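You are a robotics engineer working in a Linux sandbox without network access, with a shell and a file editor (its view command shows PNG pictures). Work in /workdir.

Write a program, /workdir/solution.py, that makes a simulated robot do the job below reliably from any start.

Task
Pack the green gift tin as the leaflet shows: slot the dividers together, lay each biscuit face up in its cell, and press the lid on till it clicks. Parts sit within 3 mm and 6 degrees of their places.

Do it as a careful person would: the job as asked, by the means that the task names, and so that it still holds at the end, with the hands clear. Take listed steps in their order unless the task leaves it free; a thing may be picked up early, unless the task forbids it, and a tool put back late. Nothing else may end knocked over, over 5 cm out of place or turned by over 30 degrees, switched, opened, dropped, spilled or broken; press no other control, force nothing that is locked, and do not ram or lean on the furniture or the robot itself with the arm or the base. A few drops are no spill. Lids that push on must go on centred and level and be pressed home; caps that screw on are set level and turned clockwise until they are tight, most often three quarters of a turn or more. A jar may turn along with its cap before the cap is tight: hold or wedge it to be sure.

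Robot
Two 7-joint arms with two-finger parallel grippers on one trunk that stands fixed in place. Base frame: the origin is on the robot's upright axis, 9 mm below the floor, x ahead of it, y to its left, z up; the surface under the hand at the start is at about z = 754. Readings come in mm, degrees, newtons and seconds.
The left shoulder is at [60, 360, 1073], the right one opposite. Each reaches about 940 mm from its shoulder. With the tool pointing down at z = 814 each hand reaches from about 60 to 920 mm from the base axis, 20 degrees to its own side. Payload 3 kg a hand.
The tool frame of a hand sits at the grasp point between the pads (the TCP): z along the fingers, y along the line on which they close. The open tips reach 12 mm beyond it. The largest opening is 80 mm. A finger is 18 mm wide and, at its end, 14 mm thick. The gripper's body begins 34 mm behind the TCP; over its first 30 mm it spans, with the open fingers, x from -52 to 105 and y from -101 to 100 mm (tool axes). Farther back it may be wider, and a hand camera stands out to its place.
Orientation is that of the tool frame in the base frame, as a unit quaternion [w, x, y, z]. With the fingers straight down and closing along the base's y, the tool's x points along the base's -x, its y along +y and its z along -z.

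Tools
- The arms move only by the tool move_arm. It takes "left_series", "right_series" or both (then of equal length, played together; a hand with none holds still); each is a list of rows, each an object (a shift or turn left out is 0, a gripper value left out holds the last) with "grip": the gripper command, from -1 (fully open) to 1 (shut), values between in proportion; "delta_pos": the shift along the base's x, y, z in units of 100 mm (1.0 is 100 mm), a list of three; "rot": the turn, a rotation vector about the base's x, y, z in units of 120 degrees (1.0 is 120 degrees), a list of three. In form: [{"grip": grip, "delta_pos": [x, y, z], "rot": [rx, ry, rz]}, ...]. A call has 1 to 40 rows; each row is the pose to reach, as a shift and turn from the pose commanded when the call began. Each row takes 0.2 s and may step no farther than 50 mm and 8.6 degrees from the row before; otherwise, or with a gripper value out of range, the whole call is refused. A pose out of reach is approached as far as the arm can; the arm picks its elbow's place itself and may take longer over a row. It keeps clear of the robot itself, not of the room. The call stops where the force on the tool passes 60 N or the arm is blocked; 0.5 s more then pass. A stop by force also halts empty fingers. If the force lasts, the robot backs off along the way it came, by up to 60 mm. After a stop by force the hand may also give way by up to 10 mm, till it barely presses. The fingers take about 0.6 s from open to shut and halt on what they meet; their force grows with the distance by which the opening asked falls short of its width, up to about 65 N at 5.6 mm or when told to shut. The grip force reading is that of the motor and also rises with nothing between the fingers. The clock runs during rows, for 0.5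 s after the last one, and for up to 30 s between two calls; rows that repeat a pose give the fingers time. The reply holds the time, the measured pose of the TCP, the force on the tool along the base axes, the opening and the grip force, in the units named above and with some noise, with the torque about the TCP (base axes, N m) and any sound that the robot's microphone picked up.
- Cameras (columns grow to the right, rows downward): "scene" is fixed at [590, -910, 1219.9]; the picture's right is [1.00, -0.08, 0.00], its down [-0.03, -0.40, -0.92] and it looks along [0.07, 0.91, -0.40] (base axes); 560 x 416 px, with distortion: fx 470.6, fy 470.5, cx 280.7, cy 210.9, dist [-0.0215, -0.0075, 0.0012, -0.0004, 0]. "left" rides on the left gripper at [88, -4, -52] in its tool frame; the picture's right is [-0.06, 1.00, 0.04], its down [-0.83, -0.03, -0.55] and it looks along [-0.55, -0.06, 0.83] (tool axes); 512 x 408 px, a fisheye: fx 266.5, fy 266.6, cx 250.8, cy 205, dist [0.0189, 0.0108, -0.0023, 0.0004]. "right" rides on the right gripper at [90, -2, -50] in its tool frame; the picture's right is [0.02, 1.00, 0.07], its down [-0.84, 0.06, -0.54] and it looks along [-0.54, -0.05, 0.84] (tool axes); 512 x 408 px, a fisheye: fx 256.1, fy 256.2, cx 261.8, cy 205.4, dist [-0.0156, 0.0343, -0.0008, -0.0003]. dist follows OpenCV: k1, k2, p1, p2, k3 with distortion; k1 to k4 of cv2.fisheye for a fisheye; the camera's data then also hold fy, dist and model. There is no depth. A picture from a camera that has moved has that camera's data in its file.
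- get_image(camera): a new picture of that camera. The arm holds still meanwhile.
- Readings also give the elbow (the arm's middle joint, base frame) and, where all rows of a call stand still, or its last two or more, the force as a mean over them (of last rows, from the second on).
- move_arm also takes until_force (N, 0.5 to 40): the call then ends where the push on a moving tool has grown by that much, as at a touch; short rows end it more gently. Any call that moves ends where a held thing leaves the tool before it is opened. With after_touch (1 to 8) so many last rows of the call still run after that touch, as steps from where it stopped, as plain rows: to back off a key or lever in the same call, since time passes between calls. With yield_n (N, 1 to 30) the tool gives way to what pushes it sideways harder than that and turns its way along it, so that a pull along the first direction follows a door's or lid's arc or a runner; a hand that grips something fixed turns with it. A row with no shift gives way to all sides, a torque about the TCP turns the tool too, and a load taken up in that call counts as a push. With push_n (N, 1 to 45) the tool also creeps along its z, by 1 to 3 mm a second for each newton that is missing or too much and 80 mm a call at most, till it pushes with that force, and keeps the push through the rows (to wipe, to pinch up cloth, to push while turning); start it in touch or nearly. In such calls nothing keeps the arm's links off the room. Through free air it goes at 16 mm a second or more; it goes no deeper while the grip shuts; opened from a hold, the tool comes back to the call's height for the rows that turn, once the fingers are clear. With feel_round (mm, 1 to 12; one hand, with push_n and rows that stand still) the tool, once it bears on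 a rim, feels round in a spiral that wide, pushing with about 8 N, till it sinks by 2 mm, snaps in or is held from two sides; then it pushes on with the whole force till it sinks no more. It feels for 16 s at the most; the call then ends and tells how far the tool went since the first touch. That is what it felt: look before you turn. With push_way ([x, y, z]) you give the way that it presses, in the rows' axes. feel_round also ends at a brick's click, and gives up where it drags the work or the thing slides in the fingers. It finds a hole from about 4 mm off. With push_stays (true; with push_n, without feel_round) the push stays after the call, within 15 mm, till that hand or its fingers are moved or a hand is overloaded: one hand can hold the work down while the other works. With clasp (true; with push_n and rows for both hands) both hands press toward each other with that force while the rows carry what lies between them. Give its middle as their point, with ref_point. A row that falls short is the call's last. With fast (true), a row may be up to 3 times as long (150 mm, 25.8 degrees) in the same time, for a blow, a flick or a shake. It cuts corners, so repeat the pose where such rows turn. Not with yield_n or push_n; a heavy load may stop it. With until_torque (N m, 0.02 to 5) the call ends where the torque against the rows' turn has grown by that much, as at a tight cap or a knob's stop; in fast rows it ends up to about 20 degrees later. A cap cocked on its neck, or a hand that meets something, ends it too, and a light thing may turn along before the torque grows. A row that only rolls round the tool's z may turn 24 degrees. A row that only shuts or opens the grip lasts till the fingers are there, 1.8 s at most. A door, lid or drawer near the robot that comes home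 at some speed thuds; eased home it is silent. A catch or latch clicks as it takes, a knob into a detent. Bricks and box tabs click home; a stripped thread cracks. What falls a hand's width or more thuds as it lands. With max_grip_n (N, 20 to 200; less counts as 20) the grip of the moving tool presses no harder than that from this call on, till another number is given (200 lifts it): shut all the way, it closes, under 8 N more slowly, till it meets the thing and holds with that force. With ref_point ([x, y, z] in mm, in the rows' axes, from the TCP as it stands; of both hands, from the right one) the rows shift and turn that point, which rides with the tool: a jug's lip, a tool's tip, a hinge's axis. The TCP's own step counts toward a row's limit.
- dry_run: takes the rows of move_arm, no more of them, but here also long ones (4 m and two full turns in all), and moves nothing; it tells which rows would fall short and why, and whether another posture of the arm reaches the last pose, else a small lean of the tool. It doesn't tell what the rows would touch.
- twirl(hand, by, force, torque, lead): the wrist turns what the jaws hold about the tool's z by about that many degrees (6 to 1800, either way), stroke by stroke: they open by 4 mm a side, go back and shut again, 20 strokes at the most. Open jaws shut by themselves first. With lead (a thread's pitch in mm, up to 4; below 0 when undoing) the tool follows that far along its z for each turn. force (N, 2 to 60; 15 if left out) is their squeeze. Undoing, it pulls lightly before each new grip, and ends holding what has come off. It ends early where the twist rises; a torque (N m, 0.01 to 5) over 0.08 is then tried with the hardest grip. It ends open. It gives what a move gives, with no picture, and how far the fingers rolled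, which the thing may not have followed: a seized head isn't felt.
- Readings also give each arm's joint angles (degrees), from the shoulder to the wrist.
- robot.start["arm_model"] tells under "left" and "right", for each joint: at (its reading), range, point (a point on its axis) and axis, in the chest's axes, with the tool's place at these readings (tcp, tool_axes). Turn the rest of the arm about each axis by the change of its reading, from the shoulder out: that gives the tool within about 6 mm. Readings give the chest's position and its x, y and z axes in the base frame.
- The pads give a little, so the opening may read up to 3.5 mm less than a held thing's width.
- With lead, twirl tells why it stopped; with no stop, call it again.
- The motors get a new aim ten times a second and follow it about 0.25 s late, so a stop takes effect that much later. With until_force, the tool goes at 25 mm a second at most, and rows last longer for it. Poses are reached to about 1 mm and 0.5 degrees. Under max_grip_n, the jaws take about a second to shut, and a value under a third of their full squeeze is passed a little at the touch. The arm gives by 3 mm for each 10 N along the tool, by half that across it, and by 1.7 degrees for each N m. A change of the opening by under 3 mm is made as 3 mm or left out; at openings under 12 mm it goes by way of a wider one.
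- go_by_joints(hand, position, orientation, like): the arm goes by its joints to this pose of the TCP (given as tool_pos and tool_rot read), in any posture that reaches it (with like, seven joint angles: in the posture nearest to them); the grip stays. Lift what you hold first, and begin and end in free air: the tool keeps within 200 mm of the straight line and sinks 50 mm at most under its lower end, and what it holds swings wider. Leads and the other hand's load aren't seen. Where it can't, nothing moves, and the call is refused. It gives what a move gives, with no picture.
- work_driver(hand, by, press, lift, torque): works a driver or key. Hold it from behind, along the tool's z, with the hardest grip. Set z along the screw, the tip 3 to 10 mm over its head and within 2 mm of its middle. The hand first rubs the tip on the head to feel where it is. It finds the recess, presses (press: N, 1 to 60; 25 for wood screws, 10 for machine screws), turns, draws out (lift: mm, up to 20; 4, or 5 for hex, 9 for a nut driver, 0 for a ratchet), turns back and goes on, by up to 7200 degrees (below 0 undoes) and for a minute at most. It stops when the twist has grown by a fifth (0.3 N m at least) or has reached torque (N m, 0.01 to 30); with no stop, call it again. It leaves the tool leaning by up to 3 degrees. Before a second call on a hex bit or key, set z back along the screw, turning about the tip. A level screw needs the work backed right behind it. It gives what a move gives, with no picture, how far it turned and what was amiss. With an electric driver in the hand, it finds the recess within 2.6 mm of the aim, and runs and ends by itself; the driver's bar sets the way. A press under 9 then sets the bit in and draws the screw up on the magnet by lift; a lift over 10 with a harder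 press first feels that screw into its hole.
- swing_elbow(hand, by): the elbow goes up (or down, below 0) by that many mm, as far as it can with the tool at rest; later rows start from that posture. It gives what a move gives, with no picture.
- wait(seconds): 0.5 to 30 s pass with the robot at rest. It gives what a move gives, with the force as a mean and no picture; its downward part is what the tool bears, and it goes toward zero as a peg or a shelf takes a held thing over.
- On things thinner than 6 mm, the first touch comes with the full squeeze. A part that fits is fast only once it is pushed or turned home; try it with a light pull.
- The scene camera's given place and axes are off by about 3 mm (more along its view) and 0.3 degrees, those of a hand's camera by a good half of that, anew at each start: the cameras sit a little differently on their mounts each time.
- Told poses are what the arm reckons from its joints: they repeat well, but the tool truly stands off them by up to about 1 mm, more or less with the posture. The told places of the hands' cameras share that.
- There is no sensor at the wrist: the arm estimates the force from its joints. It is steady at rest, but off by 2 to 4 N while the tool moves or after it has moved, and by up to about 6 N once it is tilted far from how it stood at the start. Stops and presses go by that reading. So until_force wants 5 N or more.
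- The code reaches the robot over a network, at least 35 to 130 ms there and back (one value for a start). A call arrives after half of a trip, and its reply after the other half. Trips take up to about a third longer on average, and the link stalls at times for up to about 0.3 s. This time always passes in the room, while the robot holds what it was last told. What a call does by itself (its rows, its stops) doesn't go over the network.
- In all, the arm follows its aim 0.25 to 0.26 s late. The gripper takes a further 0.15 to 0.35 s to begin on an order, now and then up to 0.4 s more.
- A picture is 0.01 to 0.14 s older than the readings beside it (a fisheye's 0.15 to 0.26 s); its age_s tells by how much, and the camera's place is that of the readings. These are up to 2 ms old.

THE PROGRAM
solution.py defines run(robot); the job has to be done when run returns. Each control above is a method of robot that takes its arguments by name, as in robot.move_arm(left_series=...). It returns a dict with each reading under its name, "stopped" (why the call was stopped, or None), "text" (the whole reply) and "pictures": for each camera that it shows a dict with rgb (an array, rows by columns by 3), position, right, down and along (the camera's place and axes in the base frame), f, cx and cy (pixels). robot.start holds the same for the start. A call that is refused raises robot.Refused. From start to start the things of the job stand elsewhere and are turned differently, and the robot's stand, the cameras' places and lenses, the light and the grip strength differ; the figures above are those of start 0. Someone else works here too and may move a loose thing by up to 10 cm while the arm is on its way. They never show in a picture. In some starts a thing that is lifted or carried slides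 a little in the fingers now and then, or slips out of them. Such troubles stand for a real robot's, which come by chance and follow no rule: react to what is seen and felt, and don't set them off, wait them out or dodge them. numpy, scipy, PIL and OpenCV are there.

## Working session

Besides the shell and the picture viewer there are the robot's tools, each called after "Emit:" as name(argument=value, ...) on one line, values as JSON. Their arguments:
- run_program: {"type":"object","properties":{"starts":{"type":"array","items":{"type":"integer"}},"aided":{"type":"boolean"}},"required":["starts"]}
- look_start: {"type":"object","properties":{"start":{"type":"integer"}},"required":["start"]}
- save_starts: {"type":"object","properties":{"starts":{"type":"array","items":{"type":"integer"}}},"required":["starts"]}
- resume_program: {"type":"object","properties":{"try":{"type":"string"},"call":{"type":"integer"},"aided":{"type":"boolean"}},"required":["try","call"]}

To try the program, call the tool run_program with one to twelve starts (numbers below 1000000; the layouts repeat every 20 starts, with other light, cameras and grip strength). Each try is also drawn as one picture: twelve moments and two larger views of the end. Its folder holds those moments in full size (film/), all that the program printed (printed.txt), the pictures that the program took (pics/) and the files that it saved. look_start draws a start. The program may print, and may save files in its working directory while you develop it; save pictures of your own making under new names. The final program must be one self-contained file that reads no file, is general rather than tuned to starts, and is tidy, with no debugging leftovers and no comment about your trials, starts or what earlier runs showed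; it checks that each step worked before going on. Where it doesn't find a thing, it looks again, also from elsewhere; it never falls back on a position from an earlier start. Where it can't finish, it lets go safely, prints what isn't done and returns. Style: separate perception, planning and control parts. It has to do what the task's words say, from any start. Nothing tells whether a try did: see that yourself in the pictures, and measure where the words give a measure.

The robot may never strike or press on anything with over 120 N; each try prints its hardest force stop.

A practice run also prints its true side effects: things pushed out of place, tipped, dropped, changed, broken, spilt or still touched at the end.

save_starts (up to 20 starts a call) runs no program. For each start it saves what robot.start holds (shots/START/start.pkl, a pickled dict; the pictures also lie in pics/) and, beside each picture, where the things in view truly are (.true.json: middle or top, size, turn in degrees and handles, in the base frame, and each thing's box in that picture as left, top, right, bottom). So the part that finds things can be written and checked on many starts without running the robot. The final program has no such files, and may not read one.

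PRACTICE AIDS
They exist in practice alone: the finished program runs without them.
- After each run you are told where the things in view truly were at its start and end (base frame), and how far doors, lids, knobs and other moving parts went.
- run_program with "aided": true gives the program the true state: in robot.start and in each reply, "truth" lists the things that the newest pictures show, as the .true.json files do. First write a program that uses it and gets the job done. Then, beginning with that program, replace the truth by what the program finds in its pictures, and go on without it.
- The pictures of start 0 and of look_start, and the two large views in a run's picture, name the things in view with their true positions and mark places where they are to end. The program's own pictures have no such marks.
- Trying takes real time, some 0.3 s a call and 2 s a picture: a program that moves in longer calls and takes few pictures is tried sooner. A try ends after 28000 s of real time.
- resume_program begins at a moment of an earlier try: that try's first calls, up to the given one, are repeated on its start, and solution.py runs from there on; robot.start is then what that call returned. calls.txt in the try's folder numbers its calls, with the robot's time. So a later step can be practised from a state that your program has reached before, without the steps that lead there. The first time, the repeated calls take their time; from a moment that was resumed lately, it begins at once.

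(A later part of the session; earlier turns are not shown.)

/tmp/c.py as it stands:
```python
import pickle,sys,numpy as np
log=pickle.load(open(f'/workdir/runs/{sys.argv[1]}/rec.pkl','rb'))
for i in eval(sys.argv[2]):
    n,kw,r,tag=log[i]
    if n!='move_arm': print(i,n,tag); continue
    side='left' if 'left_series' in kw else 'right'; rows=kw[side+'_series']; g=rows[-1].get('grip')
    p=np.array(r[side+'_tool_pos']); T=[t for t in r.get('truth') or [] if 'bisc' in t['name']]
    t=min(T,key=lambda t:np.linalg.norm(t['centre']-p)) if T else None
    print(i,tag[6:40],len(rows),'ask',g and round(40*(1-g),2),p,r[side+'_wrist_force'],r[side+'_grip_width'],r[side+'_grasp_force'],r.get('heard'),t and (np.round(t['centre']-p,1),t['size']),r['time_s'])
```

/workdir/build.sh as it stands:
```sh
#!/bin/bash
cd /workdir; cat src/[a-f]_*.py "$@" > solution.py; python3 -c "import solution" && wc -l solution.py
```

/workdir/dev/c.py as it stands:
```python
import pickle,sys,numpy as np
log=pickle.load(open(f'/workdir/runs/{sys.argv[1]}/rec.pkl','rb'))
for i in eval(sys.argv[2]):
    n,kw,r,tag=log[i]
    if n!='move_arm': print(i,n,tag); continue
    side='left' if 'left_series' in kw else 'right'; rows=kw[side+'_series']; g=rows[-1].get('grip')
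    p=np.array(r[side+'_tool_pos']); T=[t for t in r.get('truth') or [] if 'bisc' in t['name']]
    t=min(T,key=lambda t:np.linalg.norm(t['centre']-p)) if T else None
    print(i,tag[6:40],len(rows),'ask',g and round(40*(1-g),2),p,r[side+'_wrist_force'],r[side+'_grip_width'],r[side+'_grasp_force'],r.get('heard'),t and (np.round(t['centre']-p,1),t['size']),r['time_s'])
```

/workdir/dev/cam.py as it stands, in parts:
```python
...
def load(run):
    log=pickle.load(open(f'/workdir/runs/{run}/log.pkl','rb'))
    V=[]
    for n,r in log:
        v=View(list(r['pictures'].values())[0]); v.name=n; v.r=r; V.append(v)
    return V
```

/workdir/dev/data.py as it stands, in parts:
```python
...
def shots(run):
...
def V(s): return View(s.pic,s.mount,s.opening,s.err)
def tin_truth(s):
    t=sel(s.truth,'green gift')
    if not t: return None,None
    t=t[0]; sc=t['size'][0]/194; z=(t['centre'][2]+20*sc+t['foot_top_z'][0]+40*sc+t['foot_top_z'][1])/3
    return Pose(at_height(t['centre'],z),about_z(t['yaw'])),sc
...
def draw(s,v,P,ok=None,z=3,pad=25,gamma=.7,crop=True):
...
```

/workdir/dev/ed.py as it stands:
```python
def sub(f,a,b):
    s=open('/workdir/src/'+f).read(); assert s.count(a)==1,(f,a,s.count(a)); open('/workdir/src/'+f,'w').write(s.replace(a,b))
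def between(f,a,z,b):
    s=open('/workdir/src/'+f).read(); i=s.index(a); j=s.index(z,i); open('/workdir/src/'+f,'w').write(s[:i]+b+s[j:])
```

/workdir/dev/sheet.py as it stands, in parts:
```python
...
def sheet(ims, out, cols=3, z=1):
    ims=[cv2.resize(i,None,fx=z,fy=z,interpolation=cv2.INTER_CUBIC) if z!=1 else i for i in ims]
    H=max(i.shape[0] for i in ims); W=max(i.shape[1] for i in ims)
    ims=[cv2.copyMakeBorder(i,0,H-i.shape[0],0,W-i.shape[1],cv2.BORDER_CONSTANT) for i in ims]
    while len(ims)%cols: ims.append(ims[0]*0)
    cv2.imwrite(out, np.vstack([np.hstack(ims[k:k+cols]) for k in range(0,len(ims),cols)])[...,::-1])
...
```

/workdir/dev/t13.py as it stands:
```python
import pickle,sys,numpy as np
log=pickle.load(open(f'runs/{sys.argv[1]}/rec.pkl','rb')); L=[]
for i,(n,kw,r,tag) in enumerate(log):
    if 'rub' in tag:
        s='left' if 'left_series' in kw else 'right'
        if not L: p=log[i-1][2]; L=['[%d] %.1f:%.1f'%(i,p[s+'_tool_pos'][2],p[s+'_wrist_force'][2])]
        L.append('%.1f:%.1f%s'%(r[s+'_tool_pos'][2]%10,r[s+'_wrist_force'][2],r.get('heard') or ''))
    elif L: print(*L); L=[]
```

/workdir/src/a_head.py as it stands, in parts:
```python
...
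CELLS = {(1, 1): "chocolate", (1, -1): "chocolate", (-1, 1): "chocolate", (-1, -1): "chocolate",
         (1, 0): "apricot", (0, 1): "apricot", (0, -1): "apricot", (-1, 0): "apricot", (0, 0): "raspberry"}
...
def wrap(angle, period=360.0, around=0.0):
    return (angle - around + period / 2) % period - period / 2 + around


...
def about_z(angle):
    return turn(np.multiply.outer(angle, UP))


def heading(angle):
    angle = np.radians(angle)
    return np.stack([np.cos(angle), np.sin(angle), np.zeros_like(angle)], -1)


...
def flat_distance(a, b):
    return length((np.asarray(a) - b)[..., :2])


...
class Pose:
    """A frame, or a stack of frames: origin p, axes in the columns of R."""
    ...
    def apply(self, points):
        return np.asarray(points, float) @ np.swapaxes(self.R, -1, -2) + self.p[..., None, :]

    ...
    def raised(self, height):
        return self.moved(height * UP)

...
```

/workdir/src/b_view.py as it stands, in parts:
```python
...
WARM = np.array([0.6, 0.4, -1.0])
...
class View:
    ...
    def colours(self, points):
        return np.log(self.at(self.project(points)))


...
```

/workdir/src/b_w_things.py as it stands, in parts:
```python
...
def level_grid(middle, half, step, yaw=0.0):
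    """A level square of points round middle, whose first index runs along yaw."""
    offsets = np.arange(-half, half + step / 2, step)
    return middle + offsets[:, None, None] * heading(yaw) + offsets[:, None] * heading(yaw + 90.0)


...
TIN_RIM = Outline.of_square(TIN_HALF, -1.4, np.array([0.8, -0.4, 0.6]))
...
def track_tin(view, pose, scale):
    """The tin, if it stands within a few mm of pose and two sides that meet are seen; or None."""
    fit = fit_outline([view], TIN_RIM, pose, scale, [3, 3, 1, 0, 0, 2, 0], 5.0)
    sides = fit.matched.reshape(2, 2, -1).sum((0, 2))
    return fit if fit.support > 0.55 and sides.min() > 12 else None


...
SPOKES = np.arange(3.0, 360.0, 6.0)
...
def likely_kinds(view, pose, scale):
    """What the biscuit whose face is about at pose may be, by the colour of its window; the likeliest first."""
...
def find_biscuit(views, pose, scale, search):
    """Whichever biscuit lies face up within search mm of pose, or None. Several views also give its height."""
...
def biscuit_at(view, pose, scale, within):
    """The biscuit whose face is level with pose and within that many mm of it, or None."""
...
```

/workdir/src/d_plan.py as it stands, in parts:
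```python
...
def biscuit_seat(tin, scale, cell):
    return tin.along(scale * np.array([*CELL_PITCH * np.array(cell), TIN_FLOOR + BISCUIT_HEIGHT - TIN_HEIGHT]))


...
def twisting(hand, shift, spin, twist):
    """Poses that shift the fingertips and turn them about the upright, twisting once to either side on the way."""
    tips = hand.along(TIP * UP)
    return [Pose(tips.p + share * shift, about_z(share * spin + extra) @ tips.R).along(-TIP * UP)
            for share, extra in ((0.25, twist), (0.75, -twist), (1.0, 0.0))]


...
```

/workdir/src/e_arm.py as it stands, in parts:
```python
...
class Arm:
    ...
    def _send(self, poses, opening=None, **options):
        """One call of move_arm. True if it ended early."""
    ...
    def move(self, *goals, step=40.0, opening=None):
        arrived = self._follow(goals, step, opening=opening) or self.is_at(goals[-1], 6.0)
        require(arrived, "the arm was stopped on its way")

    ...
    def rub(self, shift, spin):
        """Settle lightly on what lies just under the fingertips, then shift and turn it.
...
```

Emit:
resume_program(try="042_start109", call=192, aided=true)

```text
start 109: the program ran to its end; ended at 662 s after 225 calls; force stops 0; side effects: none; picture: runs/044_start109/film.png
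truly, at the start (base frame, mm): green gift tin middle [718.0, 81.0, 773.0], turned 120.0 degrees; card divider middle [452.0, 329.0, 774.0], turned -80.0 degrees; card divider middle [482.0, 334.0, 774.0], turned 100.0 degrees; card divider middle [513.0, 339.0, 774.0], turned 100.0 degrees; card divider middle [543.0, 344.0, 774.0], turned 100.0 degrees; chocolate sandwich biscuit middle [679.0, -233.0, 766.0], turned 41.0 degrees; chocolate sandwich biscuit middle [653.0, -173.0, 766.0], turned 152.0 degrees; chocolate sandwich biscuit middle [751.0, -316.0, 766.0], turned -68.0 degrees; chocolate sandwich biscuit middle [735.0, -228.0, 766.0], turned -70.0 degrees; apricot sandwich biscuit middle [551.0, -228.0, 765.0], turned 25.0 degrees; apricot sandwich biscuit middle [562.0, -342.0, 765.0], turned -43.0 degrees; apricot sandwich biscuit middle [764.0, -149.0, 765.0], turned -4.0 degrees; apricot sandwich biscuit middle [564.0, -168.0, 765.0], turned 36.0 degrees; raspberry sandwich biscuit middle [640.0, -316.0, 765.0], turned -117.0 degrees; gift tin lid middle [660.0, 359.0, 784.0], turned -172.0 degrees; small baking tray middle [662.0, -240.0, 760.0], turned -96.0 degrees
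truly, at the end (base frame, mm): green gift tin middle [715.0, 76.0, 773.0], turned 124.0 degrees; card divider middle [732.0, 52.0, 773.0], turned 34.0 degrees; card divider middle [699.0, 101.0, 773.0], turned -146.0 degrees; card divider middle [691.0, 60.0, 773.0], turned 124.0 degrees; card divider middle [740.0, 93.0, 773.0], turned 124.0 degrees; chocolate sandwich biscuit middle [679.0, -233.0, 766.0], turned 41.0 degrees; chocolate sandwich biscuit middle [732.0, 159.0, 766.0], turned 154.0 degrees; chocolate sandwich biscuit middle [751.0, -316.0, 766.0], turned -68.0 degrees; chocolate sandwich biscuit middle [735.0, -228.0, 766.0], turned -70.0 degrees; apricot sandwich biscuit middle [551.0, -228.0, 765.0], turned 25.0 degrees; apricot sandwich biscuit middle [562.0, -342.0, 765.0], turned -43.0 degrees; apricot sandwich biscuit middle [764.0, -149.0, 765.0], turned -4.0 degrees; apricot sandwich biscuit middle [564.0, -168.0, 765.0], turned 36.0 degrees; raspberry sandwich biscuit middle [640.0, -316.0, 765.0], turned -117.0 degrees; gift tin lid middle [660.0, 359.0, 784.0], turned -172.0 degrees; gift tin leaflet middle [975.0, 45.0, 880.0], turned -99.0 degrees
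left 0 F 1.1 ask [ 2.  -1.1] 0.8 got [ 1.5 -0.1] -3.0 tin [ 0.4 -1.5] 
left 0 F 0.9 ask [ 0.5 -1. ] 3.8 got [ 0.3 -0.8] 1.6 tin [-0.1 -0.3] 
left 0 F 4.5 ask [-3.3 -0.4] 8.2 got [-1.6  0.5] 4.4 tin [-1.1 -1.8] 
left 0 F 0.8 ask [ 1.8 -0.7] -2.2 got [-0. -0.] 0.8 tin [0.2 0.2] 
left 0 F 1.8 ask [ 1.8 -0.7] -3.0 got [ 2.7 -0.5] -5.5 tin [-0.4 -0.3] 
left 0 F 3.4 ask [1.3 2.6] 8.5 got [1.4 1.4] 4.9 tin [0.1 0.4] 
left 0 F 4.4 ask [-2.3 -1.6] -2.4 got [-1.4 -2. ] -5.2 tin [0.2 0.2] 
left 0 F 0.4 ask [-0.9  0.4] 2.8 got [-0.6  0.8] 2.9 tin [-0.4 -0.1] 
left 0 F 3.2 ask [ 3.  -1.5] -6.1 got [ 3.8 -1.6] -8.8 tin [-0.2 -0.6] 
left 0 F 1.4 ask [-4.2  1.3] 8.7 got [-3.6  1.2] 8.0 tin [-0.7  0.1] 
left 0 F 3.0 ask [-0.6  0.1] 0.8 got [-0.1  0.1] -0.4 tin [-0.4 -0.6] 
left 0 F 4.2 ask [-3.6  1.6] -4.8 got [-1.8  1.6] -8.5 tin [-0.7  0.3] 
left 0 F 4.1 ask [ 1.3 -1.6] 9.6 got [ 1.7 -1.4] 8.1 tin [-0.2  0. ] 
left 0 F 4.6 ask [-0.4 -0.2] 1.6 got [-0.1 -0.5] 2.2 tin [-0.3  0.4]
```

```bash
cd /workdir && python3 dev/t13.py 044_start109
```

```text
[10] 787.9:-0.2 8.1:-1.1 7.1:-1.0 6.9:0.2 6.2:-0.5 6.3:-1.7 5.5:-1.8 5.3:1.9 5.4:0.9
[24] 789.5:-0.6 9.6:-0.2 9.1:-0.8 8.6:-0.1 8.5:-1.4 7.3:1.0 7.3:0.3 6.2:0.5 6.0:0.1 5.3:0.3 5.5:2.7 5.5:0.3
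[40] 789.1:0.6 8.3:1.7 8.4:1.4 8.0:-0.8 7.5:0.7 6.5:-0.7 6.6:0.2 6.1:1.0 5.6:1.5 5.5:1.9 5.4:2.6 5.4:4.4 5.4:5.1
[57] 788.8:-0.4 8.1:-0.7 8.2:2.3 7.4:0.4
[65] 788.3:1.7 8.4:1.9 7.2:0.2 7.5:-1.4 6.4:0.2 6.3:0.4 5.6:1.1 5.6:-0.5 5.5:1.6 5.5:2.4 5.5:4.1 5.4:3.5
[82] 789.3:-0.9 9.0:-0.1 8.5:-0.3 7.6:1.4 7.3:-1.7 6.1:-0.2 6.4:-0.9 5.8:-0.4 5.7:-0.1 5.3:1.6 5.3:2.6 5.4:2.5
[98] 788.8:0.6 7.9:0.8 8.1:0.9 6.7:-0.7 6.4:-0.7 5.5:1.0 6.2:0.0 5.7:-0.6 5.4:2.6 5.4:2.6 5.4:4.1 5.4:5.0
[115] 790.0:0.1 9.9:0.9 8.9:0.4 8.2:1.7 8.1:-0.1 7.7:-0.5 6.9:-1.2 6.4:-0.9 5.4:-0.1 5.6:-1.0 5.2:2.5 5.2:0.5
[131] 789.4:0.6 8.6:0.9 8.7:0.3 8.1:-0.3 6.9:-0.3 6.2:-1.2 6.3:1.5 5.5:0.6 5.6:-0.1 5.5:2.2 5.5:3.4 5.3:3.8
[147] 788.9:0.4 8.1:0.0 8.1:0.7 7.7:-0.7 6.9:0.6 6.4:1.6 5.5:1.9 5.3:0.6 5.3:2.3 5.5:5.0 5.5:1.8
[162] 787.9:-0.7 7.6:0.5 7.6:0.6 6.7:0.5 6.5:-0.8 5.5:-0.2 5.5:1.9 5.4:4.3 5.3:2.3
[176] 789.2:-0.3 8.7:-0.4 8.8:0.3 7.1:0.1 7.4:1.8 6.8:-0.9 6.6:1.2 5.5:-0.4 5.6:0.5 5.4:2.3 5.4:3.5 5.4:3.9
[193] 790.2:-0.2 9.3:-1.7 9.4:-0.5 9.0:0.4 8.1:0.5 7.1:2.0 7.1:1.8 6.7:0.2 6.4:0.5 5.9:0.9 5.6:0.2 5.4:3.5 5.5:3.9
[210] 789.0:1.1 8.7:0.8 8.6:-0.3 7.8:1.5 7.5:1.8 6.3:0.7 5.8:0.4 6.2:0.1 5.4:-1.4 5.3:0.8 5.3:2.9 5.3:4.4 5.5:5.7
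```

```bash
cd /workdir && python3 - <<'E'
exec(open('dev/ed.py').read())
between('e_arm.py','    def rub(','    def open_to','''    def rub(self, shift, spin):
        """Settle lightly on what lies just under the fingertips, then shift and turn it.

        It is twisted to and fro on the way, so that it slides easily and doesn't drag along what it lies on.
        """
        forces = [self.upward_force]
        while len(forces) < 15 and self.upward_force < np.median(forces) + 2.2:
            self._send([self.aim.raised(-0.6)])
            forces.append(self.upward_force)
        self.move(*twisting(self.aim, shift, spin, 12.0), step=2.0)

''')
E
./build.sh dev/rec.py
```

```text
1460 solution.py
```

Emit:
run_program(starts=[205,217,400,401,402,403], aided=true)

```text
start 205: the program ran to its end; ended at 750 s after 490 calls; force stops 0; side effects: none; picture: runs/045_start205/film.png
truly, at the start (base frame, mm): green gift tin middle [780.0, -53.0, 762.0], turned 83.0 degrees; card divider middle [613.0, 233.0, 763.0], turned -84.0 degrees; card divider middle [648.0, 237.0, 763.0], turned 96.0 degrees; card divider middle [683.0, 241.0, 763.0], turned 96.0 degrees; card divider middle [717.0, 245.0, 763.0], turned 96.0 degrees; chocolate sandwich biscuit middle [677.0, -333.0, 753.0], turned -128.0 degrees; chocolate sandwich biscuit middle [581.0, -415.0, 753.0], turned -22.0 degrees; chocolate sandwich biscuit middle [649.0, -520.0, 753.0], turned 124.0 degrees; chocolate sandwich biscuit middle [790.0, -333.0, 753.0], turned -167.0 degrees; apricot sandwich biscuit middle [574.0, -494.0, 752.0], turned 165.0 degrees; apricot sandwich biscuit middle [617.0, -349.0, 752.0], turned 140.0 degrees; apricot sandwich biscuit middle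 [667.0, -447.0, 752.0], turned -124.0 degrees; apricot sandwich biscuit middle [760.0, -512.0, 752.0], turned -108.0 degrees; raspberry sandwich biscuit middle [749.0, -443.0, 752.0], turned -101.0 degrees; gift tin lid middle [904.0, 330.0, 772.0], turned 154.0 degrees; small baking tray middle [683.0, -433.0, 746.0], turned -97.0 degrees
truly, at the end (base frame, mm): green gift tin middle [725.0, -19.0, 762.0], turned 83.0 degrees; gift tin lid middle [725.0, -19.0, 792.0], turned 172.0 degrees; divider board middle [780.0, 252.0, 748.0], turned -84.0 degrees; gift tin leaflet middle [1022.0, -138.0, 879.0], turned -92.0 degrees; small baking tray middle [683.0, -433.0, 746.0], turned -97.0 degrees
Could not lay the apricot biscuit in cell (1, 0): it left the fingers.
Could not set the lid on: it doesn't lie face up in its cell.
Could not set the lid on: it left the fingers.
The tin is packed and its lid has clicked shut.

start 217: the program ran to its end; ended at 943 s after 536 calls; force stops 0; side effects: linzer apricot broken; picture: runs/045_start217/film.png
truly, at the start (base frame, mm): green gift tin middle [714.0, 161.0, 772.0], turned -89.0 degrees; card divider middle [466.0, 421.0, 773.0], turned 87.0 degrees; card divider middle [498.0, 420.0, 773.0], turned 87.0 degrees; card divider middle [531.0, 418.0, 773.0], turned 88.0 degrees; card divider middle [563.0, 417.0, 773.0], turned 87.0 degrees; chocolate sandwich biscuit middle [707.0, -111.0, 765.0], turned 13.0 degrees; chocolate sandwich biscuit middle [528.0, -127.0, 765.0], turned -137.0 degrees; chocolate sandwich biscuit middle [638.0, -241.0, 765.0], turned -73.0 degrees; chocolate sandwich biscuit middle [712.0, -198.0, 765.0], turned -60.0 degrees; apricot sandwich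 biscuit middle [541.0, -221.0, 764.0], turned -25.0 degrees; apricot sandwich biscuit middle [629.0, -68.0, 764.0], turned 179.0 degrees; apricot sandwich biscuit middle [615.0, -140.0, 764.0], turned 22.0 degrees; apricot sandwich biscuit middle [704.0, -45.0, 764.0], turned -56.0 degrees; raspberry sandwich biscuit middle [528.0, -39.0, 764.0], turned -14.0 degrees; gift tin lid middle [717.0, 480.0, 783.0], turned 117.0 degrees; divider board middle [622.0, 415.0, 759.0], turned -93.0 degrees
truly, at the end (base frame, mm): green gift tin middle [683.0, 144.0, 772.0], turned -89.0 degrees; card divider middle [683.0, 112.0, 772.0], turned 1.0 degrees; card divider middle [682.0, 175.0, 772.0], turned 1.0 degrees; card divider middle [651.0, 144.0, 772.0], turned 91.0 degrees; card divider middle [714.0, 144.0, 772.0], turned 91.0 degrees; chocolate sandwich biscuit middle [746.0, 81.0, 764.0], turned 32.0 degrees; chocolate sandwich biscuit middle [745.0, 207.0, 764.0], turned -150.0 degrees; chocolate sandwich biscuit middle [620.0, 80.0, 764.0], turned -58.0 degrees; chocolate sandwich biscuit middle [619.0, 205.0, 764.0], turned -59.0 degrees; apricot sandwich biscuit middle [-8938.0, 19107.0, -59985.0], turned -25.0 degrees; apricot sandwich biscuit middle [747.0, 145.0, 764.0], turned -143.0 degrees; apricot sandwich biscuit middle [682.0, 208.0, 764.0], turned 72.0 degrees; apricot sandwich biscuit middle [684.0, 81.0, 764.0], turned -71.0 degrees; raspberry sandwich biscuit middle [528.0, -41.0, 764.0], turned -14.0 degrees; gift tin lid middle [717.0, 480.0, 783.0], turned 117.0 degrees; small baking tray middle [631.0, -136.0, 759.0], turned -87.0 degrees
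Could not lay the chocolate biscuit in cell (-1, 1): it has moved.
Could not lay the apricot biscuit in cell (1, 0): it left the fingers.
Could not lay the apricot biscuit in cell (-1, 0): it has moved.
Could not lay the apricot biscuit in cell (-1, 0): none lies face up.
Could not lay the apricot biscuit in cell (-1, 0): it has moved.
Could not lay the apricot biscuit in cell (-1, 0): it has moved.
Not done: lay the apricot biscuit in cell (-1, 0); lay the raspberry biscuit in cell (0, 0); set the lid on; press the lid home.

start 400: the program ran to its end; ended at 604 s after 373 calls; force stops 0; side effects: none; picture: runs/045_start400/film.png
truly, at the start (base frame, mm): green gift tin middle [783.0, 23.0, 774.0], turned -88.0 degrees; card divider middle [614.0, 252.0, 775.0], turned 103.0 degrees; card divider middle [646.0, 259.0, 775.0], turned 103.0 degrees; card divider middle [679.0, 267.0, 775.0], turned 103.0 degrees; card divider middle [711.0, 274.0, 775.0], turned 103.0 degrees; chocolate sandwich biscuit middle [641.0, -197.0, 766.0], turned 61.0 degrees; chocolate sandwich biscuit middle [638.0, -264.0, 766.0], turned -69.0 degrees; chocolate sandwich biscuit middle [714.0, -372.0, 766.0], turned 116.0 degrees; chocolate sandwich biscuit middle [813.0, -310.0, 766.0], turned 54.0 degrees; apricot sandwich biscuit middle [634.0, -359.0, 766.0], turned 69.0 degrees; apricot sandwich biscuit middle [723.0, -189.0, 766.0], turned 69.0 degrees; apricot sandwich biscuit middle [701.0, -294.0, 766.0], turned -163.0 degrees; apricot sandwich biscuit middle [826.0, -386.0, 766.0], turned -161.0 degrees; raspberry sandwich biscuit middle [816.0, -182.0, 766.0], turned -39.0 degrees; gift tin lid middle [844.0, 407.0, 783.0], turned 151.0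 degrees; divider board middle [768.0, 288.0, 761.0], turned -77.0 degrees
truly, at the end (base frame, mm): green gift tin middle [747.0, 30.0, 774.0], turned -88.0 degrees; gift tin lid middle [747.0, 30.0, 802.0], turned 92.0 degrees; divider board middle [768.0, 288.0, 761.0], turned -77.0 degrees; gift tin leaflet middle [1069.0, -35.0, 883.0], turned -78.0 degrees; small baking tray middle [724.0, -285.0, 760.0], turned -90.0 degrees
Could not lay the raspberry biscuit in cell (0, 0): it has moved.
The tin is packed and its lid has clicked shut.

start 401: the program ran to its end; ended at 530 s after 357 calls; force stops 0; side effects: none; picture: runs/045_start401/film.png
truly, at the start (base frame, mm): green gift tin middle [636.0, -17.0, 759.0], turned -159.0 degrees; card divider middle [487.0, 231.0, 760.0], turned 93.0 degrees; card divider middle [518.0, 232.0, 760.0], turned 93.0 degrees; card divider middle [549.0, 234.0, 760.0], turned 93.0 degrees; card divider middle [580.0, 235.0, 760.0], turned 93.0 degrees; chocolate sandwich biscuit middle [531.0, -271.0, 751.0], turned -85.0 degrees; chocolate sandwich biscuit middle [564.0, -320.0, 751.0], turned 46.0 degrees; chocolate sandwich biscuit middle [657.0, -439.0, 751.0], turned 155.0 degrees; chocolate sandwich biscuit middle [705.0, -318.0, 751.0], turned -138.0 degrees; apricot sandwich biscuit middle [550.0, -422.0, 751.0], turned 74.0 degrees; apricot sandwich biscuit middle [723.0, -417.0, 751.0], turned 160.0 degrees; apricot sandwich biscuit middle [615.0, -341.0, 751.0], turned 23.0 degrees; apricot sandwich biscuit middle [713.0, -236.0, 751.0], turned 29.0 degrees; raspberry sandwich biscuit middle [615.0, -240.0, 751.0], turned -102.0 degrees; gift tin lid middle [705.0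, 242.0, 770.0], turned 93.0 degrees; small baking tray middle [638.0, -324.0, 746.0], turned -80.0 degrees
truly, at the end (base frame, mm): green gift tin middle [640.0, -20.0, 759.0], turned -160.0 degrees; gift tin lid middle [640.0, -20.0, 785.0], turned 110.0 degrees; divider board middle [636.0, 238.0, 747.0], turned -87.0 degrees; small baking tray middle [638.0, -324.0, 746.0], turned -80.0 degrees; gift tin leaflet middle [992.0, -79.0, 879.0], turned -96.0 degrees
Could not lay the apricot biscuit in cell (0, -1): it has moved.
The tin is packed and its lid has clicked shut.

start 402: the program ran to its end; ended at 564 s after 369 calls; force stops 0; side effects: none; picture: runs/045_start402/film.png
truly, at the start (base frame, mm): green gift tin middle [608.0, 166.0, 763.0], turned -36.0 degrees; card divider middle [482.0, 454.0, 764.0], turned 89.0 degrees; card divider middle [515.0, 453.0, 764.0], turned 89.0 degrees; card divider middle [548.0, 452.0, 764.0], turned 89.0 degrees; card divider middle [581.0, 451.0, 764.0], turned 89.0 degrees; chocolate sandwich biscuit middle [506.0, -91.0, 755.0], turned 104.0 degrees; chocolate sandwich biscuit middle [494.0, -200.0, 755.0], turned -70.0 degrees; chocolate sandwich biscuit middle [596.0, -264.0, 755.0], turned 155.0 degrees; chocolate sandwich biscuit middle [707.0, -231.0, 755.0], turned 145.0 degrees; apricot sandwich biscuit middle [516.0, -257.0, 755.0], turned 82.0 degrees; apricot sandwich biscuit middle [608.0, -140.0, 755.0], turned 135.0 degrees; apricot sandwich biscuit middle [616.0, -207.0, 755.0], turned -52.0 degrees; apricot sandwich biscuit middle [671.0, -285.0, 755.0], turned -73.0 degrees; raspberry sandwich biscuit middle [703.0, -148.0, 755.0], turned -72.0 degrees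; gift tin lid middle [781.0, 520.0, 771.0], turned -125.0 degrees; small baking tray middle [607.0, -203.0, 749.0], turned -96.0 degrees
truly, at the end (base frame, mm): green gift tin middle [608.0, 167.0, 763.0], turned -36.0 degrees; gift tin lid middle [608.0, 167.0, 791.0], turned -127.0 degrees; divider board middle [640.0, 450.0, 750.0], turned -91.0 degrees; gift tin leaflet middle [948.0, 90.0, 882.0], turned -94.0 degrees; small baking tray middle [607.0, -203.0, 749.0], turned -96.0 degrees
Could not set the lid on: it doesn't lie face up in its cell.
The tin is packed and its lid has clicked shut.

start 403: the program ran to its end; ended at 773 s after 469 calls; force stops 0; side effects: none; picture: runs/045_start403/film.png
truly, at the start (base frame, mm): green gift tin middle [664.0, -46.0, 772.0], turned 29.0 degrees; card divider middle [535.0, 230.0, 773.0], turned 103.0 degrees; card divider middle [567.0, 237.0, 773.0], turned 103.0 degrees; card divider middle [600.0, 245.0, 773.0], turned 103.0 degrees; card divider middle [632.0, 252.0, 773.0], turned 103.0 degrees; chocolate sandwich biscuit middle [564.0, -243.0, 764.0], turned -26.0 degrees; chocolate sandwich biscuit middle [539.0, -306.0, 764.0], turned 117.0 degrees; chocolate sandwich biscuit middle [608.0, -432.0, 764.0], turned 171.0 degrees; chocolate sandwich biscuit middle [678.0, -338.0, 764.0], turned 104.0 degrees; apricot sandwich biscuit middle [497.0, -395.0, 763.0], turned -179.0 degrees; apricot sandwich biscuit middle [643.0, -255.0, 763.0], turned 174.0 degrees; apricot sandwich biscuit middle [604.0, -353.0, 763.0], turned 100.0 degrees; apricot sandwich biscuit middle [679.0, -447.0, 763.0], turned 94.0 degrees; raspberry sandwich biscuit middle [709.0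, -282.0, 763.0], turned -153.0 degrees; gift tin lid middle [815.0, 361.0, 780.0], turned -50.0 degrees; small baking tray middle [615.0, -336.0, 758.0], turned -98.0 degrees
truly, at the end (base frame, mm): green gift tin middle [665.0, -47.0, 772.0], turned 29.0 degrees; gift tin lid middle [665.0, -47.0, 800.0], turned -61.0 degrees; gift tin leaflet middle [986.0, -109.0, 875.0], turned -84.0 degrees; small baking tray middle [615.0, -336.0, 758.0], turned -98.0 degrees; divider board middle [690.0, 265.0, 759.0], turned -77.0 degrees
Could not lay the raspberry biscuit in cell (0, 0): it doesn't lie face up in its cell.
Could not lay the raspberry biscuit in cell (0, 0): no biscuit is to be seen lying face up.
Could not lay the raspberry biscuit in cell (0, 0): no biscuit is to be seen lying face up.
The tin is packed and its lid has clicked shut.
```

```bash
cd /workdir && for s in 205 400 401 402 403; do echo == $s; grep "cells" runs/045_start$s/notes.txt | tail -5 | cut -c1-220; grep "RUB\|!!\|False" runs/045_start$s/notes.txt | cut -c1-200; done; echo; grep -v "STEP.*True\|seated\|press\|clamp" runs/045_start217/notes.txt | cut -c1-260; python3 dev/t10.py 045
```

```text
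== 205
[367] cells c1.1/1(1.1/1) c1.0/-0(1.4/-0) c0.9/-0(1.4/-0) a0.3/0(0.8/0) a1.3/1(1.6/-0) a0.5/-0(0.8/0) a1.0/0(2.0/-0) r0.6/1(1.4/1)
[370] cells c1.1/1(1.1/1) c0.9/0(1.4/0) c0.9/-0(1.4/0) a0.3/1(0.8/0) a1.3/1(1.6/0) a0.5/-0(0.8/0) a1.0/-0(2.0/0) r0.6/1(1.4/1)
[382] cells c1.0/1(1.1/1) c1.1/-0(1.4/0) c1.1/-1(1.4/0) c1.5/-1(1.4/-1) a0.4/0(0.8/0) a1.2/1(1.6/0) a0.4/-0(0.8/0) a1.0/0(2.0/0) r0.6/1(1.4/1)
[392] cells c1.1/1(1.1/1) c1.0/-0(1.4/0) c1.0/0(1.4/0) c1.3/-1(1.4/-1) a0.3/1(0.8/0) a1.2/0(1.6/0) a0.5/-0(0.8/0) a1.0/-0(2.0/0) r0.5/1(1.4/1)
[400] cells c1.2/1(1.1/1) c1.1/-0(1.4/0) c1.0/0(1.4/0) c1.3/-0(1.4/-1) a0.4/0(0.8/0) a1.3/0(1.6/0) a0.4/0(0.8/0) a1.0/-0(2.0/0) r0.5/1(1.4/1)
[38] seated False None
[73] seated False None
[117] seated False None
[153] seated False None
[252] !! <genexpr><_follow<lower<fetch_biscuit<lay_biscuit stopped in row 6 (right hand): the force on the tool changed by as much as was asked; the commanded pose now lies on the row's line, as far a
[271] !! <genexpr><_follow<move<travel<go<deliver_biscuit<lay_biscuit stopped in row 4 (right hand): the held thing left the tool; the commanded pose is now the measured one None []
[272] STEP lay the apricot biscuit in cell (1, 0) False t 419.3
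[368] STEP set the lid on False t 578.8
[389] !! <genexpr><_follow<move<travel<go<set_lid_on stopped in row 4 (left hand): the held thing left the tool; the commanded pose is now the measured one None []
[390] STEP set the lid on False t 618.9
[484] !! press<w<press_lid_home None snap []
== 400
[291] cells c0.4/-1(0.5/0) c0.2/4(0.5/4) c0.7/-0(1.9/1) c0.5/-1(1.3/1) a0.9/0(1.0/1) a0.6/-0(1.1/0) a0.9/0(1.1/1)
[307] cells c0.3/-1(0.5/0) c0.1/3(0.5/4) c0.6/1(1.9/1) c0.5/0(1.3/1) a0.9/0(1.0/1) a0.7/0(1.1/0) a0.8/-0(1.1/1) a0.9/1(1.6/1)
[314] cells c0.4/-0(0.5/0) c0.2/4(0.5/4) c0.7/1(1.9/1) c0.5/0(1.3/1) a0.9/0(1.0/1) a0.7/0(1.1/0) a0.8/0(1.1/1) a0.9/1(1.6/1)
[334] cells c0.3/-1(0.5/0) c0.1/4(0.5/4) c0.7/1(1.9/1) c0.5/0(1.3/1) a0.8/0(1.0/1) a0.6/-0(1.1/0) a0.9/-0(1.1/1) a0.9/1(1.6/1) r0.4/-0(1.0/0)
[344] cells c0.5/-2(0.5/0) c0.4/4(0.5/4) c0.5/-0(1.9/1) c0.1/1(1.3/1) a1.1/-0(1.0/1) a0.8/-0(1.1/0) a0.7/0(1.1/1) a0.7/1(1.6/1) r0.4/-0(1.0/0)
[38] seated False None
[73] seated False None
[107] seated False None
[141] seated False None
[312] STEP lay the raspberry biscuit in cell (0, 0) False t 502.8
[366] !! press<w<set_lid_on None snap []
== 401
[289] cells c0.6/-1(1.3/-1) c0.5/-1(1.0/-1) c1.0/-1(1.3/-0) c0.7/-2(1.0/0) a0.6/0(0.9/1) a1.2/0(1.8/1) a0.8/-0(0.5/-0)
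[305] cells c0.5/-1(1.3/-1) c0.5/-0(1.0/-1) c0.9/-0(1.3/0) c0.7/-1(1.0/0) a0.6/0(0.9/1) a1.2/1(1.8/1) a0.8/0(0.5/0) a1.1/1(0.5/1)
[321] cells c0.5/-2(1.3/-1) c0.5/-1(1.0/-1) c1.1/-2(1.3/0) c0.7/-2(1.0/0) a0.7/0(0.9/1) a1.2/1(1.8/1) a0.8/-0(0.5/0) a1.1/0(0.5/1) r1.3/1(1.0/2)
[330] !! travel<go<look_at<view_tin<inspect_cells<w<set_lid_on None None ['row 1']
[332] cells c0.6/-1(1.3/-1) c0.5/-1(1.0/-1) c0.8/-0(1.3/-0) c0.9/-0(1.0/0) a0.6/0(0.9/1) a1.2/0(1.8/1) a0.7/-0(0.5/-0) a1.1/-0(0.5/1) r1.3/2(1.0/2)
[27] seated False None
[61] seated False None
[95] seated False None
[129] seated False None
[267] STEP lay the apricot biscuit in cell (0, -1) False t 386.3
[325] !! travel<go<look_at<view_lid<w<find_lid<set_lid_on None None ['row 1']
[330] !! travel<go<look_at<view_tin<inspect_cells<w<set_lid_on None None ['row 1']
[350] !! press<w<set_lid_on None snap []
== 402
[306] cells c1.1/1(1.2/1) c0.8/0(1.6/0) c0.5/1(0.4/1) c0.5/-1(1.0/0) a0.8/-1(0.4/0) a1.0/0(0.9/1) a0.7/1(1.4/1) a1.9/0(1.9/0)
[322] cells c1.1/1(1.2/1) c0.8/0(1.6/0) c0.4/1(0.4/1) c0.5/0(1.0/0) a0.9/-1(0.4/0) a1.0/1(0.9/1) a0.7/0(1.4/1) a1.8/0(1.9/0) r0.8/-2(1.4/-2)
[331] cells c1.2/1(1.2/1) c1.0/-0(1.6/0) c0.7/1(0.4/1) a0.8/-0(0.4/0) a1.2/0(0.9/1) a0.5/1(1.4/1) a1.8/0(1.9/0) r0.6/-3(1.4/-2)
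[334] cells c1.3/0(1.2/1) c0.9/1(1.6/0) c0.6/1(0.4/1) c0.4/-0(1.0/0) a0.8/-1(0.4/0) a1.1/1(0.9/1) a0.5/1(1.4/1) a1.8/-0(1.9/0) r0.5/-3(1.4/-2)
[342] cells c1.2/1(1.2/1) c0.9/0(1.6/0) c0.7/2(0.4/1) c0.4/-0(1.0/0) a0.8/-1(0.4/0) a1.2/1(0.9/1) a0.5/0(1.4/1) a1.8/-0(1.9/0) r0.5/-3(1.4/-2)
[27] seated False None
[60] seated False None
[96] seated False None
[101] !! travel<go<look_at<beside<find_card<slot_card None None ['row 1']
[111] !! travel<go<insert_card<slot_card None None ['row 1']
[136] seated False None
[229] !! <genexpr><_follow<lower<fetch_biscuit<lay_biscuit stopped in row 6 (right hand): the force on the tool changed by as much as was asked; the commanded pose now lies on the row's line, as far a
[332] STEP set the lid on False t 510.7
[362] !! press<w<set_lid_on None snap []
== 403
[326] cells c1.1/1(2.0/1) c0.5/0(1.0/1) c0.2/1(1.0/0) c1.0/0(0.6/2) a0.8/-0(2.1/0) a1.1/-0(2.3/0) a0.6/-1(1.1/0) a0.9/-1(1.2/0)
[329] cells c1.1/1(2.0/1) c0.7/-0(1.0/1) c0.4/0(1.0/0) c0.7/1(0.6/2) a0.9/0(2.1/0) a1.1/-0(2.3/0) a0.5/-0(1.1/0) a0.9/-1(1.2/0)
[383] cells c1.1/2(2.0/1) c0.8/-0(1.0/1) c0.4/1(1.0/0) c0.9/2(0.6/2) a0.8/-0(2.1/0) a0.9/-0(2.3/0) a0.5/-1(1.1/0) a0.8/-1(1.2/0)
[431] cells c1.0/2(2.0/1) c0.8/1(1.0/1) c0.6/1(1.0/0) c0.9/2(0.6/2) a0.8/-0(2.1/0) a1.0/-0(2.3/0) a0.4/-1(1.1/0) a0.9/-1(1.2/0) r1.0/-1(1.0/0)
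[441] cells c1.1/0(2.0/1) c0.9/0(1.0/1) c0.4/-2(1.0/0) c1.0/2(0.6/2) a0.8/0(2.1/0) a1.0/-0(2.3/0) a0.4/-1(1.1/0) a0.9/-1(1.2/0) r1.1/-0(1.0/0)
[27] seated False None
[62] seated False None
[96] seated False None
[131] seated False None
[227] RUB [-1.93  1.33  0.  ] 0.47
[327] STEP lay the raspberry biscuit in cell (0, 0) False t 480.1
[363] !! travel<go<look_at<search<find_biscuits<w<lay_biscuit None None ['row 1']
[381] STEP lay the raspberry biscuit in cell (0, 0) False t 607.0
[429] STEP lay the raspberry biscuit in cell (0, 0) False t 713.6
[462] !! press<w<set_lid_on None snap []

[20] tin [713.98 160.7  792.04] 0.74 0.9856 752.62 ([714.0, 161.0, 772.0], -89.0, 0.99, [752.0, 792.0])
[24] biscuits [('c', 706, -111, 18, 0), ('c', 711, -198, 17, 0), ('r', 527, -39, 21, 5), ('c', 636, -240, 18, 0), ('a', 702, -44, 18, 1), ('a', 613, -140, 18, 2), ('a', 627, -67, 18, 1), ('a', 539, -221, 17, 1), ('c', 526, -126, 19, 0)]
[38] prepared [683.78 143.79 792.6 ] 0.93 6 9 91
[73] swing_elbow left [[-13.8, 41.1, 40.8], [-2.2, 36.1, 26.7]]
[73] !! travel<go<look_at<beside<find_card<slot_card None None ['row 1']
[110] swing_elbow left [[-20.3, 37.4, 40.7], [-6.4, 32.1, 24.7]]
[110] !! travel<go<look_at<beside<find_card<slot_card None None ['row 1']
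[197] cradle left over ask 1.46 15.2 lean 0.34
[210] cells c1.3/1(1.5/1)
[217] cradle left over ask 1.46 15.3 lean 10.02
[226] cells c1.2/0(1.5/1) c1.0/-1(1.6/-1)
[232] STEP lay the chocolate biscuit in cell (-1, 1) False t 334.3
[234] cells c1.1/1(1.5/1) c0.7/-0(1.6/-1)
[238] biscuits [('c', 739, -130, 16, 0), ('r', 526, -38, 19, 2), ('c', 636, -241, 13, 1), ('a', 702, -44, 17, 1), ('a', 539, -221, 14, 1), ('a', 613, -140, 15, 0), ('a', 627, -66, 16, 1)]
[245] cradle right over ask 1.86 15.9 lean 10.06
[254] cells c1.2/2(1.5/1) c0.8/-1(1.6/-1) c1.2/0(1.3/0)
[260] !! <genexpr><_follow<lower<fetch_biscuit<lay_biscuit stopped in row 6 (right hand): the force on the tool changed by as much as was asked; the commanded pose now lies on the row's line, as far along as the tool got None []
[262] cradle right over ask 1.86 15.2 lean 0.26
[271] cells c1.2/1(1.5/1) c0.8/-2(1.6/-1) c1.4/-1(1.3/0) c2.9/1(1.3/0)
[286] RUB [-2.84 -0.7   0.  ] 1.12
[289] cells c1.2/1(1.5/1) c0.7/-1(1.6/-1) c1.6/-1(1.3/0) c0.7/0(0.9/-1)
[297] !! open_to<cradle<w<fetch_biscuit<lay_biscuit stopped in row 2 (left hand): the held thing left the tool; the commanded pose is now the measured one crash []
[298] STEP lay the apricot biscuit in cell (1, 0) False t 452.6
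[300] cells c1.4/1(1.5/1) c1.0/-1(1.6/-1) c1.1/-1(1.3/0)
[331] biscuits [('r', 528, -41, 21, 0), ('a', 702, -46, 20, 1), ('a', 615, -142, 18, 0), ('a', 628, -69, 19, 1), ('r', 538, -223, 14, 30), ('a', 920, -401, 13, 27)]
[339] cradle left over ask 1.76 17.5 lean 0.11
[348] cells c1.2/0(1.5/1) c1.0/-1(1.6/-1) c1.1/-0(1.3/0) a1.3/8(1.3/8)
[362] RUB [1.31 0.19 0.  ] 7.76
[365] cells c1.4/0(1.5/1) c1.0/-1(1.6/-1) c1.2/-0(1.3/0) c0.6/-3(0.9/-1) a0.6/-1(0.7/0)
[373] cradle left over ask 1.76 15.9 lean 0.23
[382] cells c1.4/2(1.5/1) c1.1/-1(1.6/-1) c1.2/1(1.3/0) c0.7/-1(0.9/-1) a0.5/0(0.7/0) a0.1/0(0.7/1)
[389] cradle left over ask 1.76 16.6 lean 0.34
[398] cells c1.4/2(1.5/1) c1.0/-2(1.6/-1) c1.1/0(1.3/0) c0.9/-1(0.9/-1) a0.5/0(0.7/0) a0.1/0(0.7/1) a0.6/-0(0.3/0)
[404] STEP lay the apricot biscuit in cell (-1, 0) False t 637.2
[406] cells c1.2/2(1.5/1) c0.8/-1(1.6/-1) c1.6/-1(1.3/0) a0.7/0(0.7/0) a0.2/0(0.7/1) a0.6/-0(0.3/0)
[457] biscuits [('r', 537, -223, 12, 30), ('r', 528, -41, 18, 0)]
[458] STEP lay the apricot biscuit in cell (-1, 0) False t 761.7
[461] cells c1.2/1(1.5/1) c0.8/-2(1.6/-1) c1.3/-0(1.3/0) a0.7/-0(0.7/0) a0.2/0(0.7/1) a0.7/-0(0.3/0)
[477] swing_elbow right [[34.6, -42.9, -41.5], [6.4, -33.7, -14.9]]
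[477] !! travel<go<look_at<search<find_biscuits<w<lay_biscuit None None ['row 1']
[515] biscuits [('r', 525, -42, 8, 0), ('a', 537, -229, 3, 17)]
[520] STEP lay the apricot biscuit in cell (-1, 0) False t 909.1
[523] cells c1.2/1(1.5/1) c0.7/-2(1.6/-1) c1.6/-0(1.3/0) c0.8/-4(0.9/-1) a0.8/-0(0.7/0) a0.2/0(0.7/1) a0.6/-1(0.3/0)
[531] biscuits [('r', 527, -40, 18, 7), ('a', 537, -223, 14, 22)]
[536] STEP lay the apricot biscuit in cell (-1, 0) False t 943.3
[536] cpu 181.23
045_start205
045_start217
045_start400
045_start401
045_start402
045_start403
grip, slid, tips-seat, before, drop, after
[ 0.56  0.19 -0.01 -0.15 -0.25 -0.38  0.29 -0.35  0.02  0.01  0.32 -0.34]
[0.89 0.43 0.55 0.52 0.94 0.93 0.91 0.82 0.19 0.2  0.88 0.82]
```

```bash
cd /workdir && cat > dev/t14.py <<'E'
exec(open('/workdir/dev/data.py').read())
SC=pickle.load(open('dev/sc.pkl','rb')); ims=[]
for run,idx in [('045_start205',[367,370]),('045_start402',[331]),('045_start403',[326,383]),('045_start217',[271,300,406])]:
    sc=SC[int(run.split('start')[1])%20]
    for s in shots(run):
        if s.i not in idx: continue
        v=V(s); tin,_=tin_truth(s); tin=track_tin(v,Pose(tin.p,about_z(wrap(tin.yaw,90))),sc).pose; P=[]
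        for c,k in CELLS.items():
            seat=biscuit_seat(tin,sc,c); b=biscuit_at(v,seat,sc,14.)
            if not b or flat_distance(b.pose.p,seat.p)>2.5:
                middles = level_grid(seat.p, 14., 1.5, seat.yaw).reshape(-1, 1, 1, 3)
                rings = sc * np.multiply.outer([2.5, 5.0, 14.5, 18.5], heading(np.arange(0.0, 360.0, 30.0)))
                warmth = v.colours((middles + rings).reshape(len(middles), -1, 3)).reshape(-1, 2, 24, 3) @ WARM
                middle = middles[np.argmax(warmth.mean(2) @ [1, -1] - warmth[:, 1].std(1))].ravel()
                b2=find_biscuit([v],seat,sc,3.)
                print(run,s.i,c,k,bool(b),'rough',(middle-seat.p)[:2],likely_kinds(v,seat,sc),'from seat',b2 and (b2.kind,b2.pose.p-seat.p))
                P.append(middle+21*sc*heading(SPOKES[::3]))
        ims.append(draw(s,v,np.vstack(P+[tin.apply(sc*TIN_RIM.points[::12])]),z=2,pad=5))
sheet(ims,'/tmp/a.png',4)
E
cat dev/sheet.py | head -20; python3 dev/t14.py
```

```text
import sys, pickle, numpy as np, cv2
def sheet(ims, out, cols=3, z=1):
    ims=[cv2.resize(i,None,fx=z,fy=z,interpolation=cv2.INTER_CUBIC) if z!=1 else i for i in ims]
    H=max(i.shape[0] for i in ims); W=max(i.shape[1] for i in ims)
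    ims=[cv2.copyMakeBorder(i,0,H-i.shape[0],0,W-i.shape[1],cv2.BORDER_CONSTANT) for i in ims]
    while len(ims)%cols: ims.append(ims[0]*0)
    cv2.imwrite(out, np.vstack([np.hstack(ims[k:k+cols]) for k in range(0,len(ims),cols)])[...,::-1])
if __name__=='__main__':
    log=pickle.load(open(sys.argv[1]+'/log.pkl','rb'))
    idx=eval(sys.argv[2])
    sheet([list(log[i][1]['pictures'].values())[0]['rgb'][::-1,::-1].copy() for i in idx],'view/s.png',int(sys.argv[3]),float(sys.argv[4]))
045_start205 367 (-1, -1) chocolate False rough [-0.77 -1.91] ['chocolate', 'apricot'] from seat None
045_start205 370 (-1, -1) chocolate False rough [-0.56 -0.43] ['chocolate', 'apricot'] from seat None
045_start402 331 (-1, -1) chocolate False rough [-0.7  -0.11] ['chocolate', 'apricot'] from seat None
045_start403 326 (0, 0) raspberry False rough [1.12 0.04] ['raspberry', 'apricot'] from seat None
045_start403 383 (0, 0) raspberry False rough [1.12 0.03] ['raspberry', 'apricot'] from seat None
045_start217 271 (-1, -1) chocolate True rough [ 2.51 -0.47] ['chocolate', 'apricot'] from seat ('chocolate', array([2.85, 0.7 , 0.  ]))
045_start217 271 (1, 0) apricot False rough [2.49 1.03] ['chocolate', 'apricot'] from seat None
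045_start217 271 (0, 1) apricot False rough [6.92 7.08] ['chocolate', 'apricot'] from seat None
045_start217 271 (0, -1) apricot False rough [6.94 5.58] ['chocolate', 'apricot'] from seat None
045_start217 271 (-1, 0) apricot False rough [2.44 5.53] ['chocolate', 'apricot'] from seat None
045_start217 271 (0, 0) raspberry False rough [-1.99 -0.52] ['chocolate', 'apricot'] from seat None
045_start217 300 (-1, -1) chocolate False rough [-0.49 -0.51] ['chocolate', 'apricot'] from seat None
045_start217 300 (1, 0) apricot False rough [6.9 7.1] ['chocolate', 'apricot'] from seat None
045_start217 300 (0, 1) apricot False rough [3.92 5.56] ['chocolate', 'apricot'] from seat None
045_start217 300 (0, -1) apricot False rough [ 5.55 -3.42] ['chocolate', 'apricot'] from seat None
045_start217 300 (-1, 0) apricot False rough [6.9 7.1] ['chocolate', 'apricot'] from seat None
045_start217 300 (0, 0) raspberry False rough [ 5.53 -1.92] ['chocolate', 'apricot'] from seat None
045_start217 406 (-1, -1) chocolate False rough [-0.49 -0.51] ['chocolate', 'apricot'] from seat None
045_start217 406 (-1, 0) apricot False rough [3.94 5.55] ['chocolate', 'apricot'] from seat None
045_start217 406 (0, 0) raspberry False rough [5.4  8.56] ['chocolate', 'apricot'] from seat None
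```

```bash
cd /workdir && python3 dev/c.py 045_start217 "range(292,299)" | cut -c1-420
```

```text
292 get_image look<approach_biscuit<fetch_biscuit<lay_biscuit
293 <genexpr><_follow<move<approach_bi 5 ask None [ 538.4 -221.3  799.8] [0.0, 0.6, -0.5] 53.6 0.0 None (array([  3.6,   0.3, -35.8]), [46.0, 46.0, 15.0]) 446.4
294 get_image look<approach_biscuit<fetch_biscuit<lay_biscuit
295 <genexpr><_follow<move<fetch_biscu 2 ask None [ 541.8 -221.4  789.3] [-0.9, 0.9, 0.3] 53.6 0.2 None (array([  0.2,   0.4, -25.3]), [46.0, 46.0, 15.0]) 447.5
296 <genexpr><_follow<lower<fetch_bisc 6 ask None [ 541.7 -221.4  771.4] [-0.4, 2.4, 0.7] 53.6 0.0 None (array([ 0.3,  0.4, -7.4]), [46.0, 46.0, 15.0]) 449.2
297 open_to<cradle<w<fetch_biscuit<lay 3 ask 43.04 [ 541.4 -223.   775. ] [-0.2, 2.8, 0.6] 42.2 0.0 crash (array([ 74.6,  80. , -11. ]), [46.0, 46.0, 15.0]) 451.1
298 <genexpr><_follow<move<let_go 5 ask None [ 541.3 -223.2  879.5] [-1.4, 1.9, -0.5] 42.2 0.1 None (array([  74.7,   80.2, -115.5]), [46.0, 46.0, 15.0]) 452.6
```

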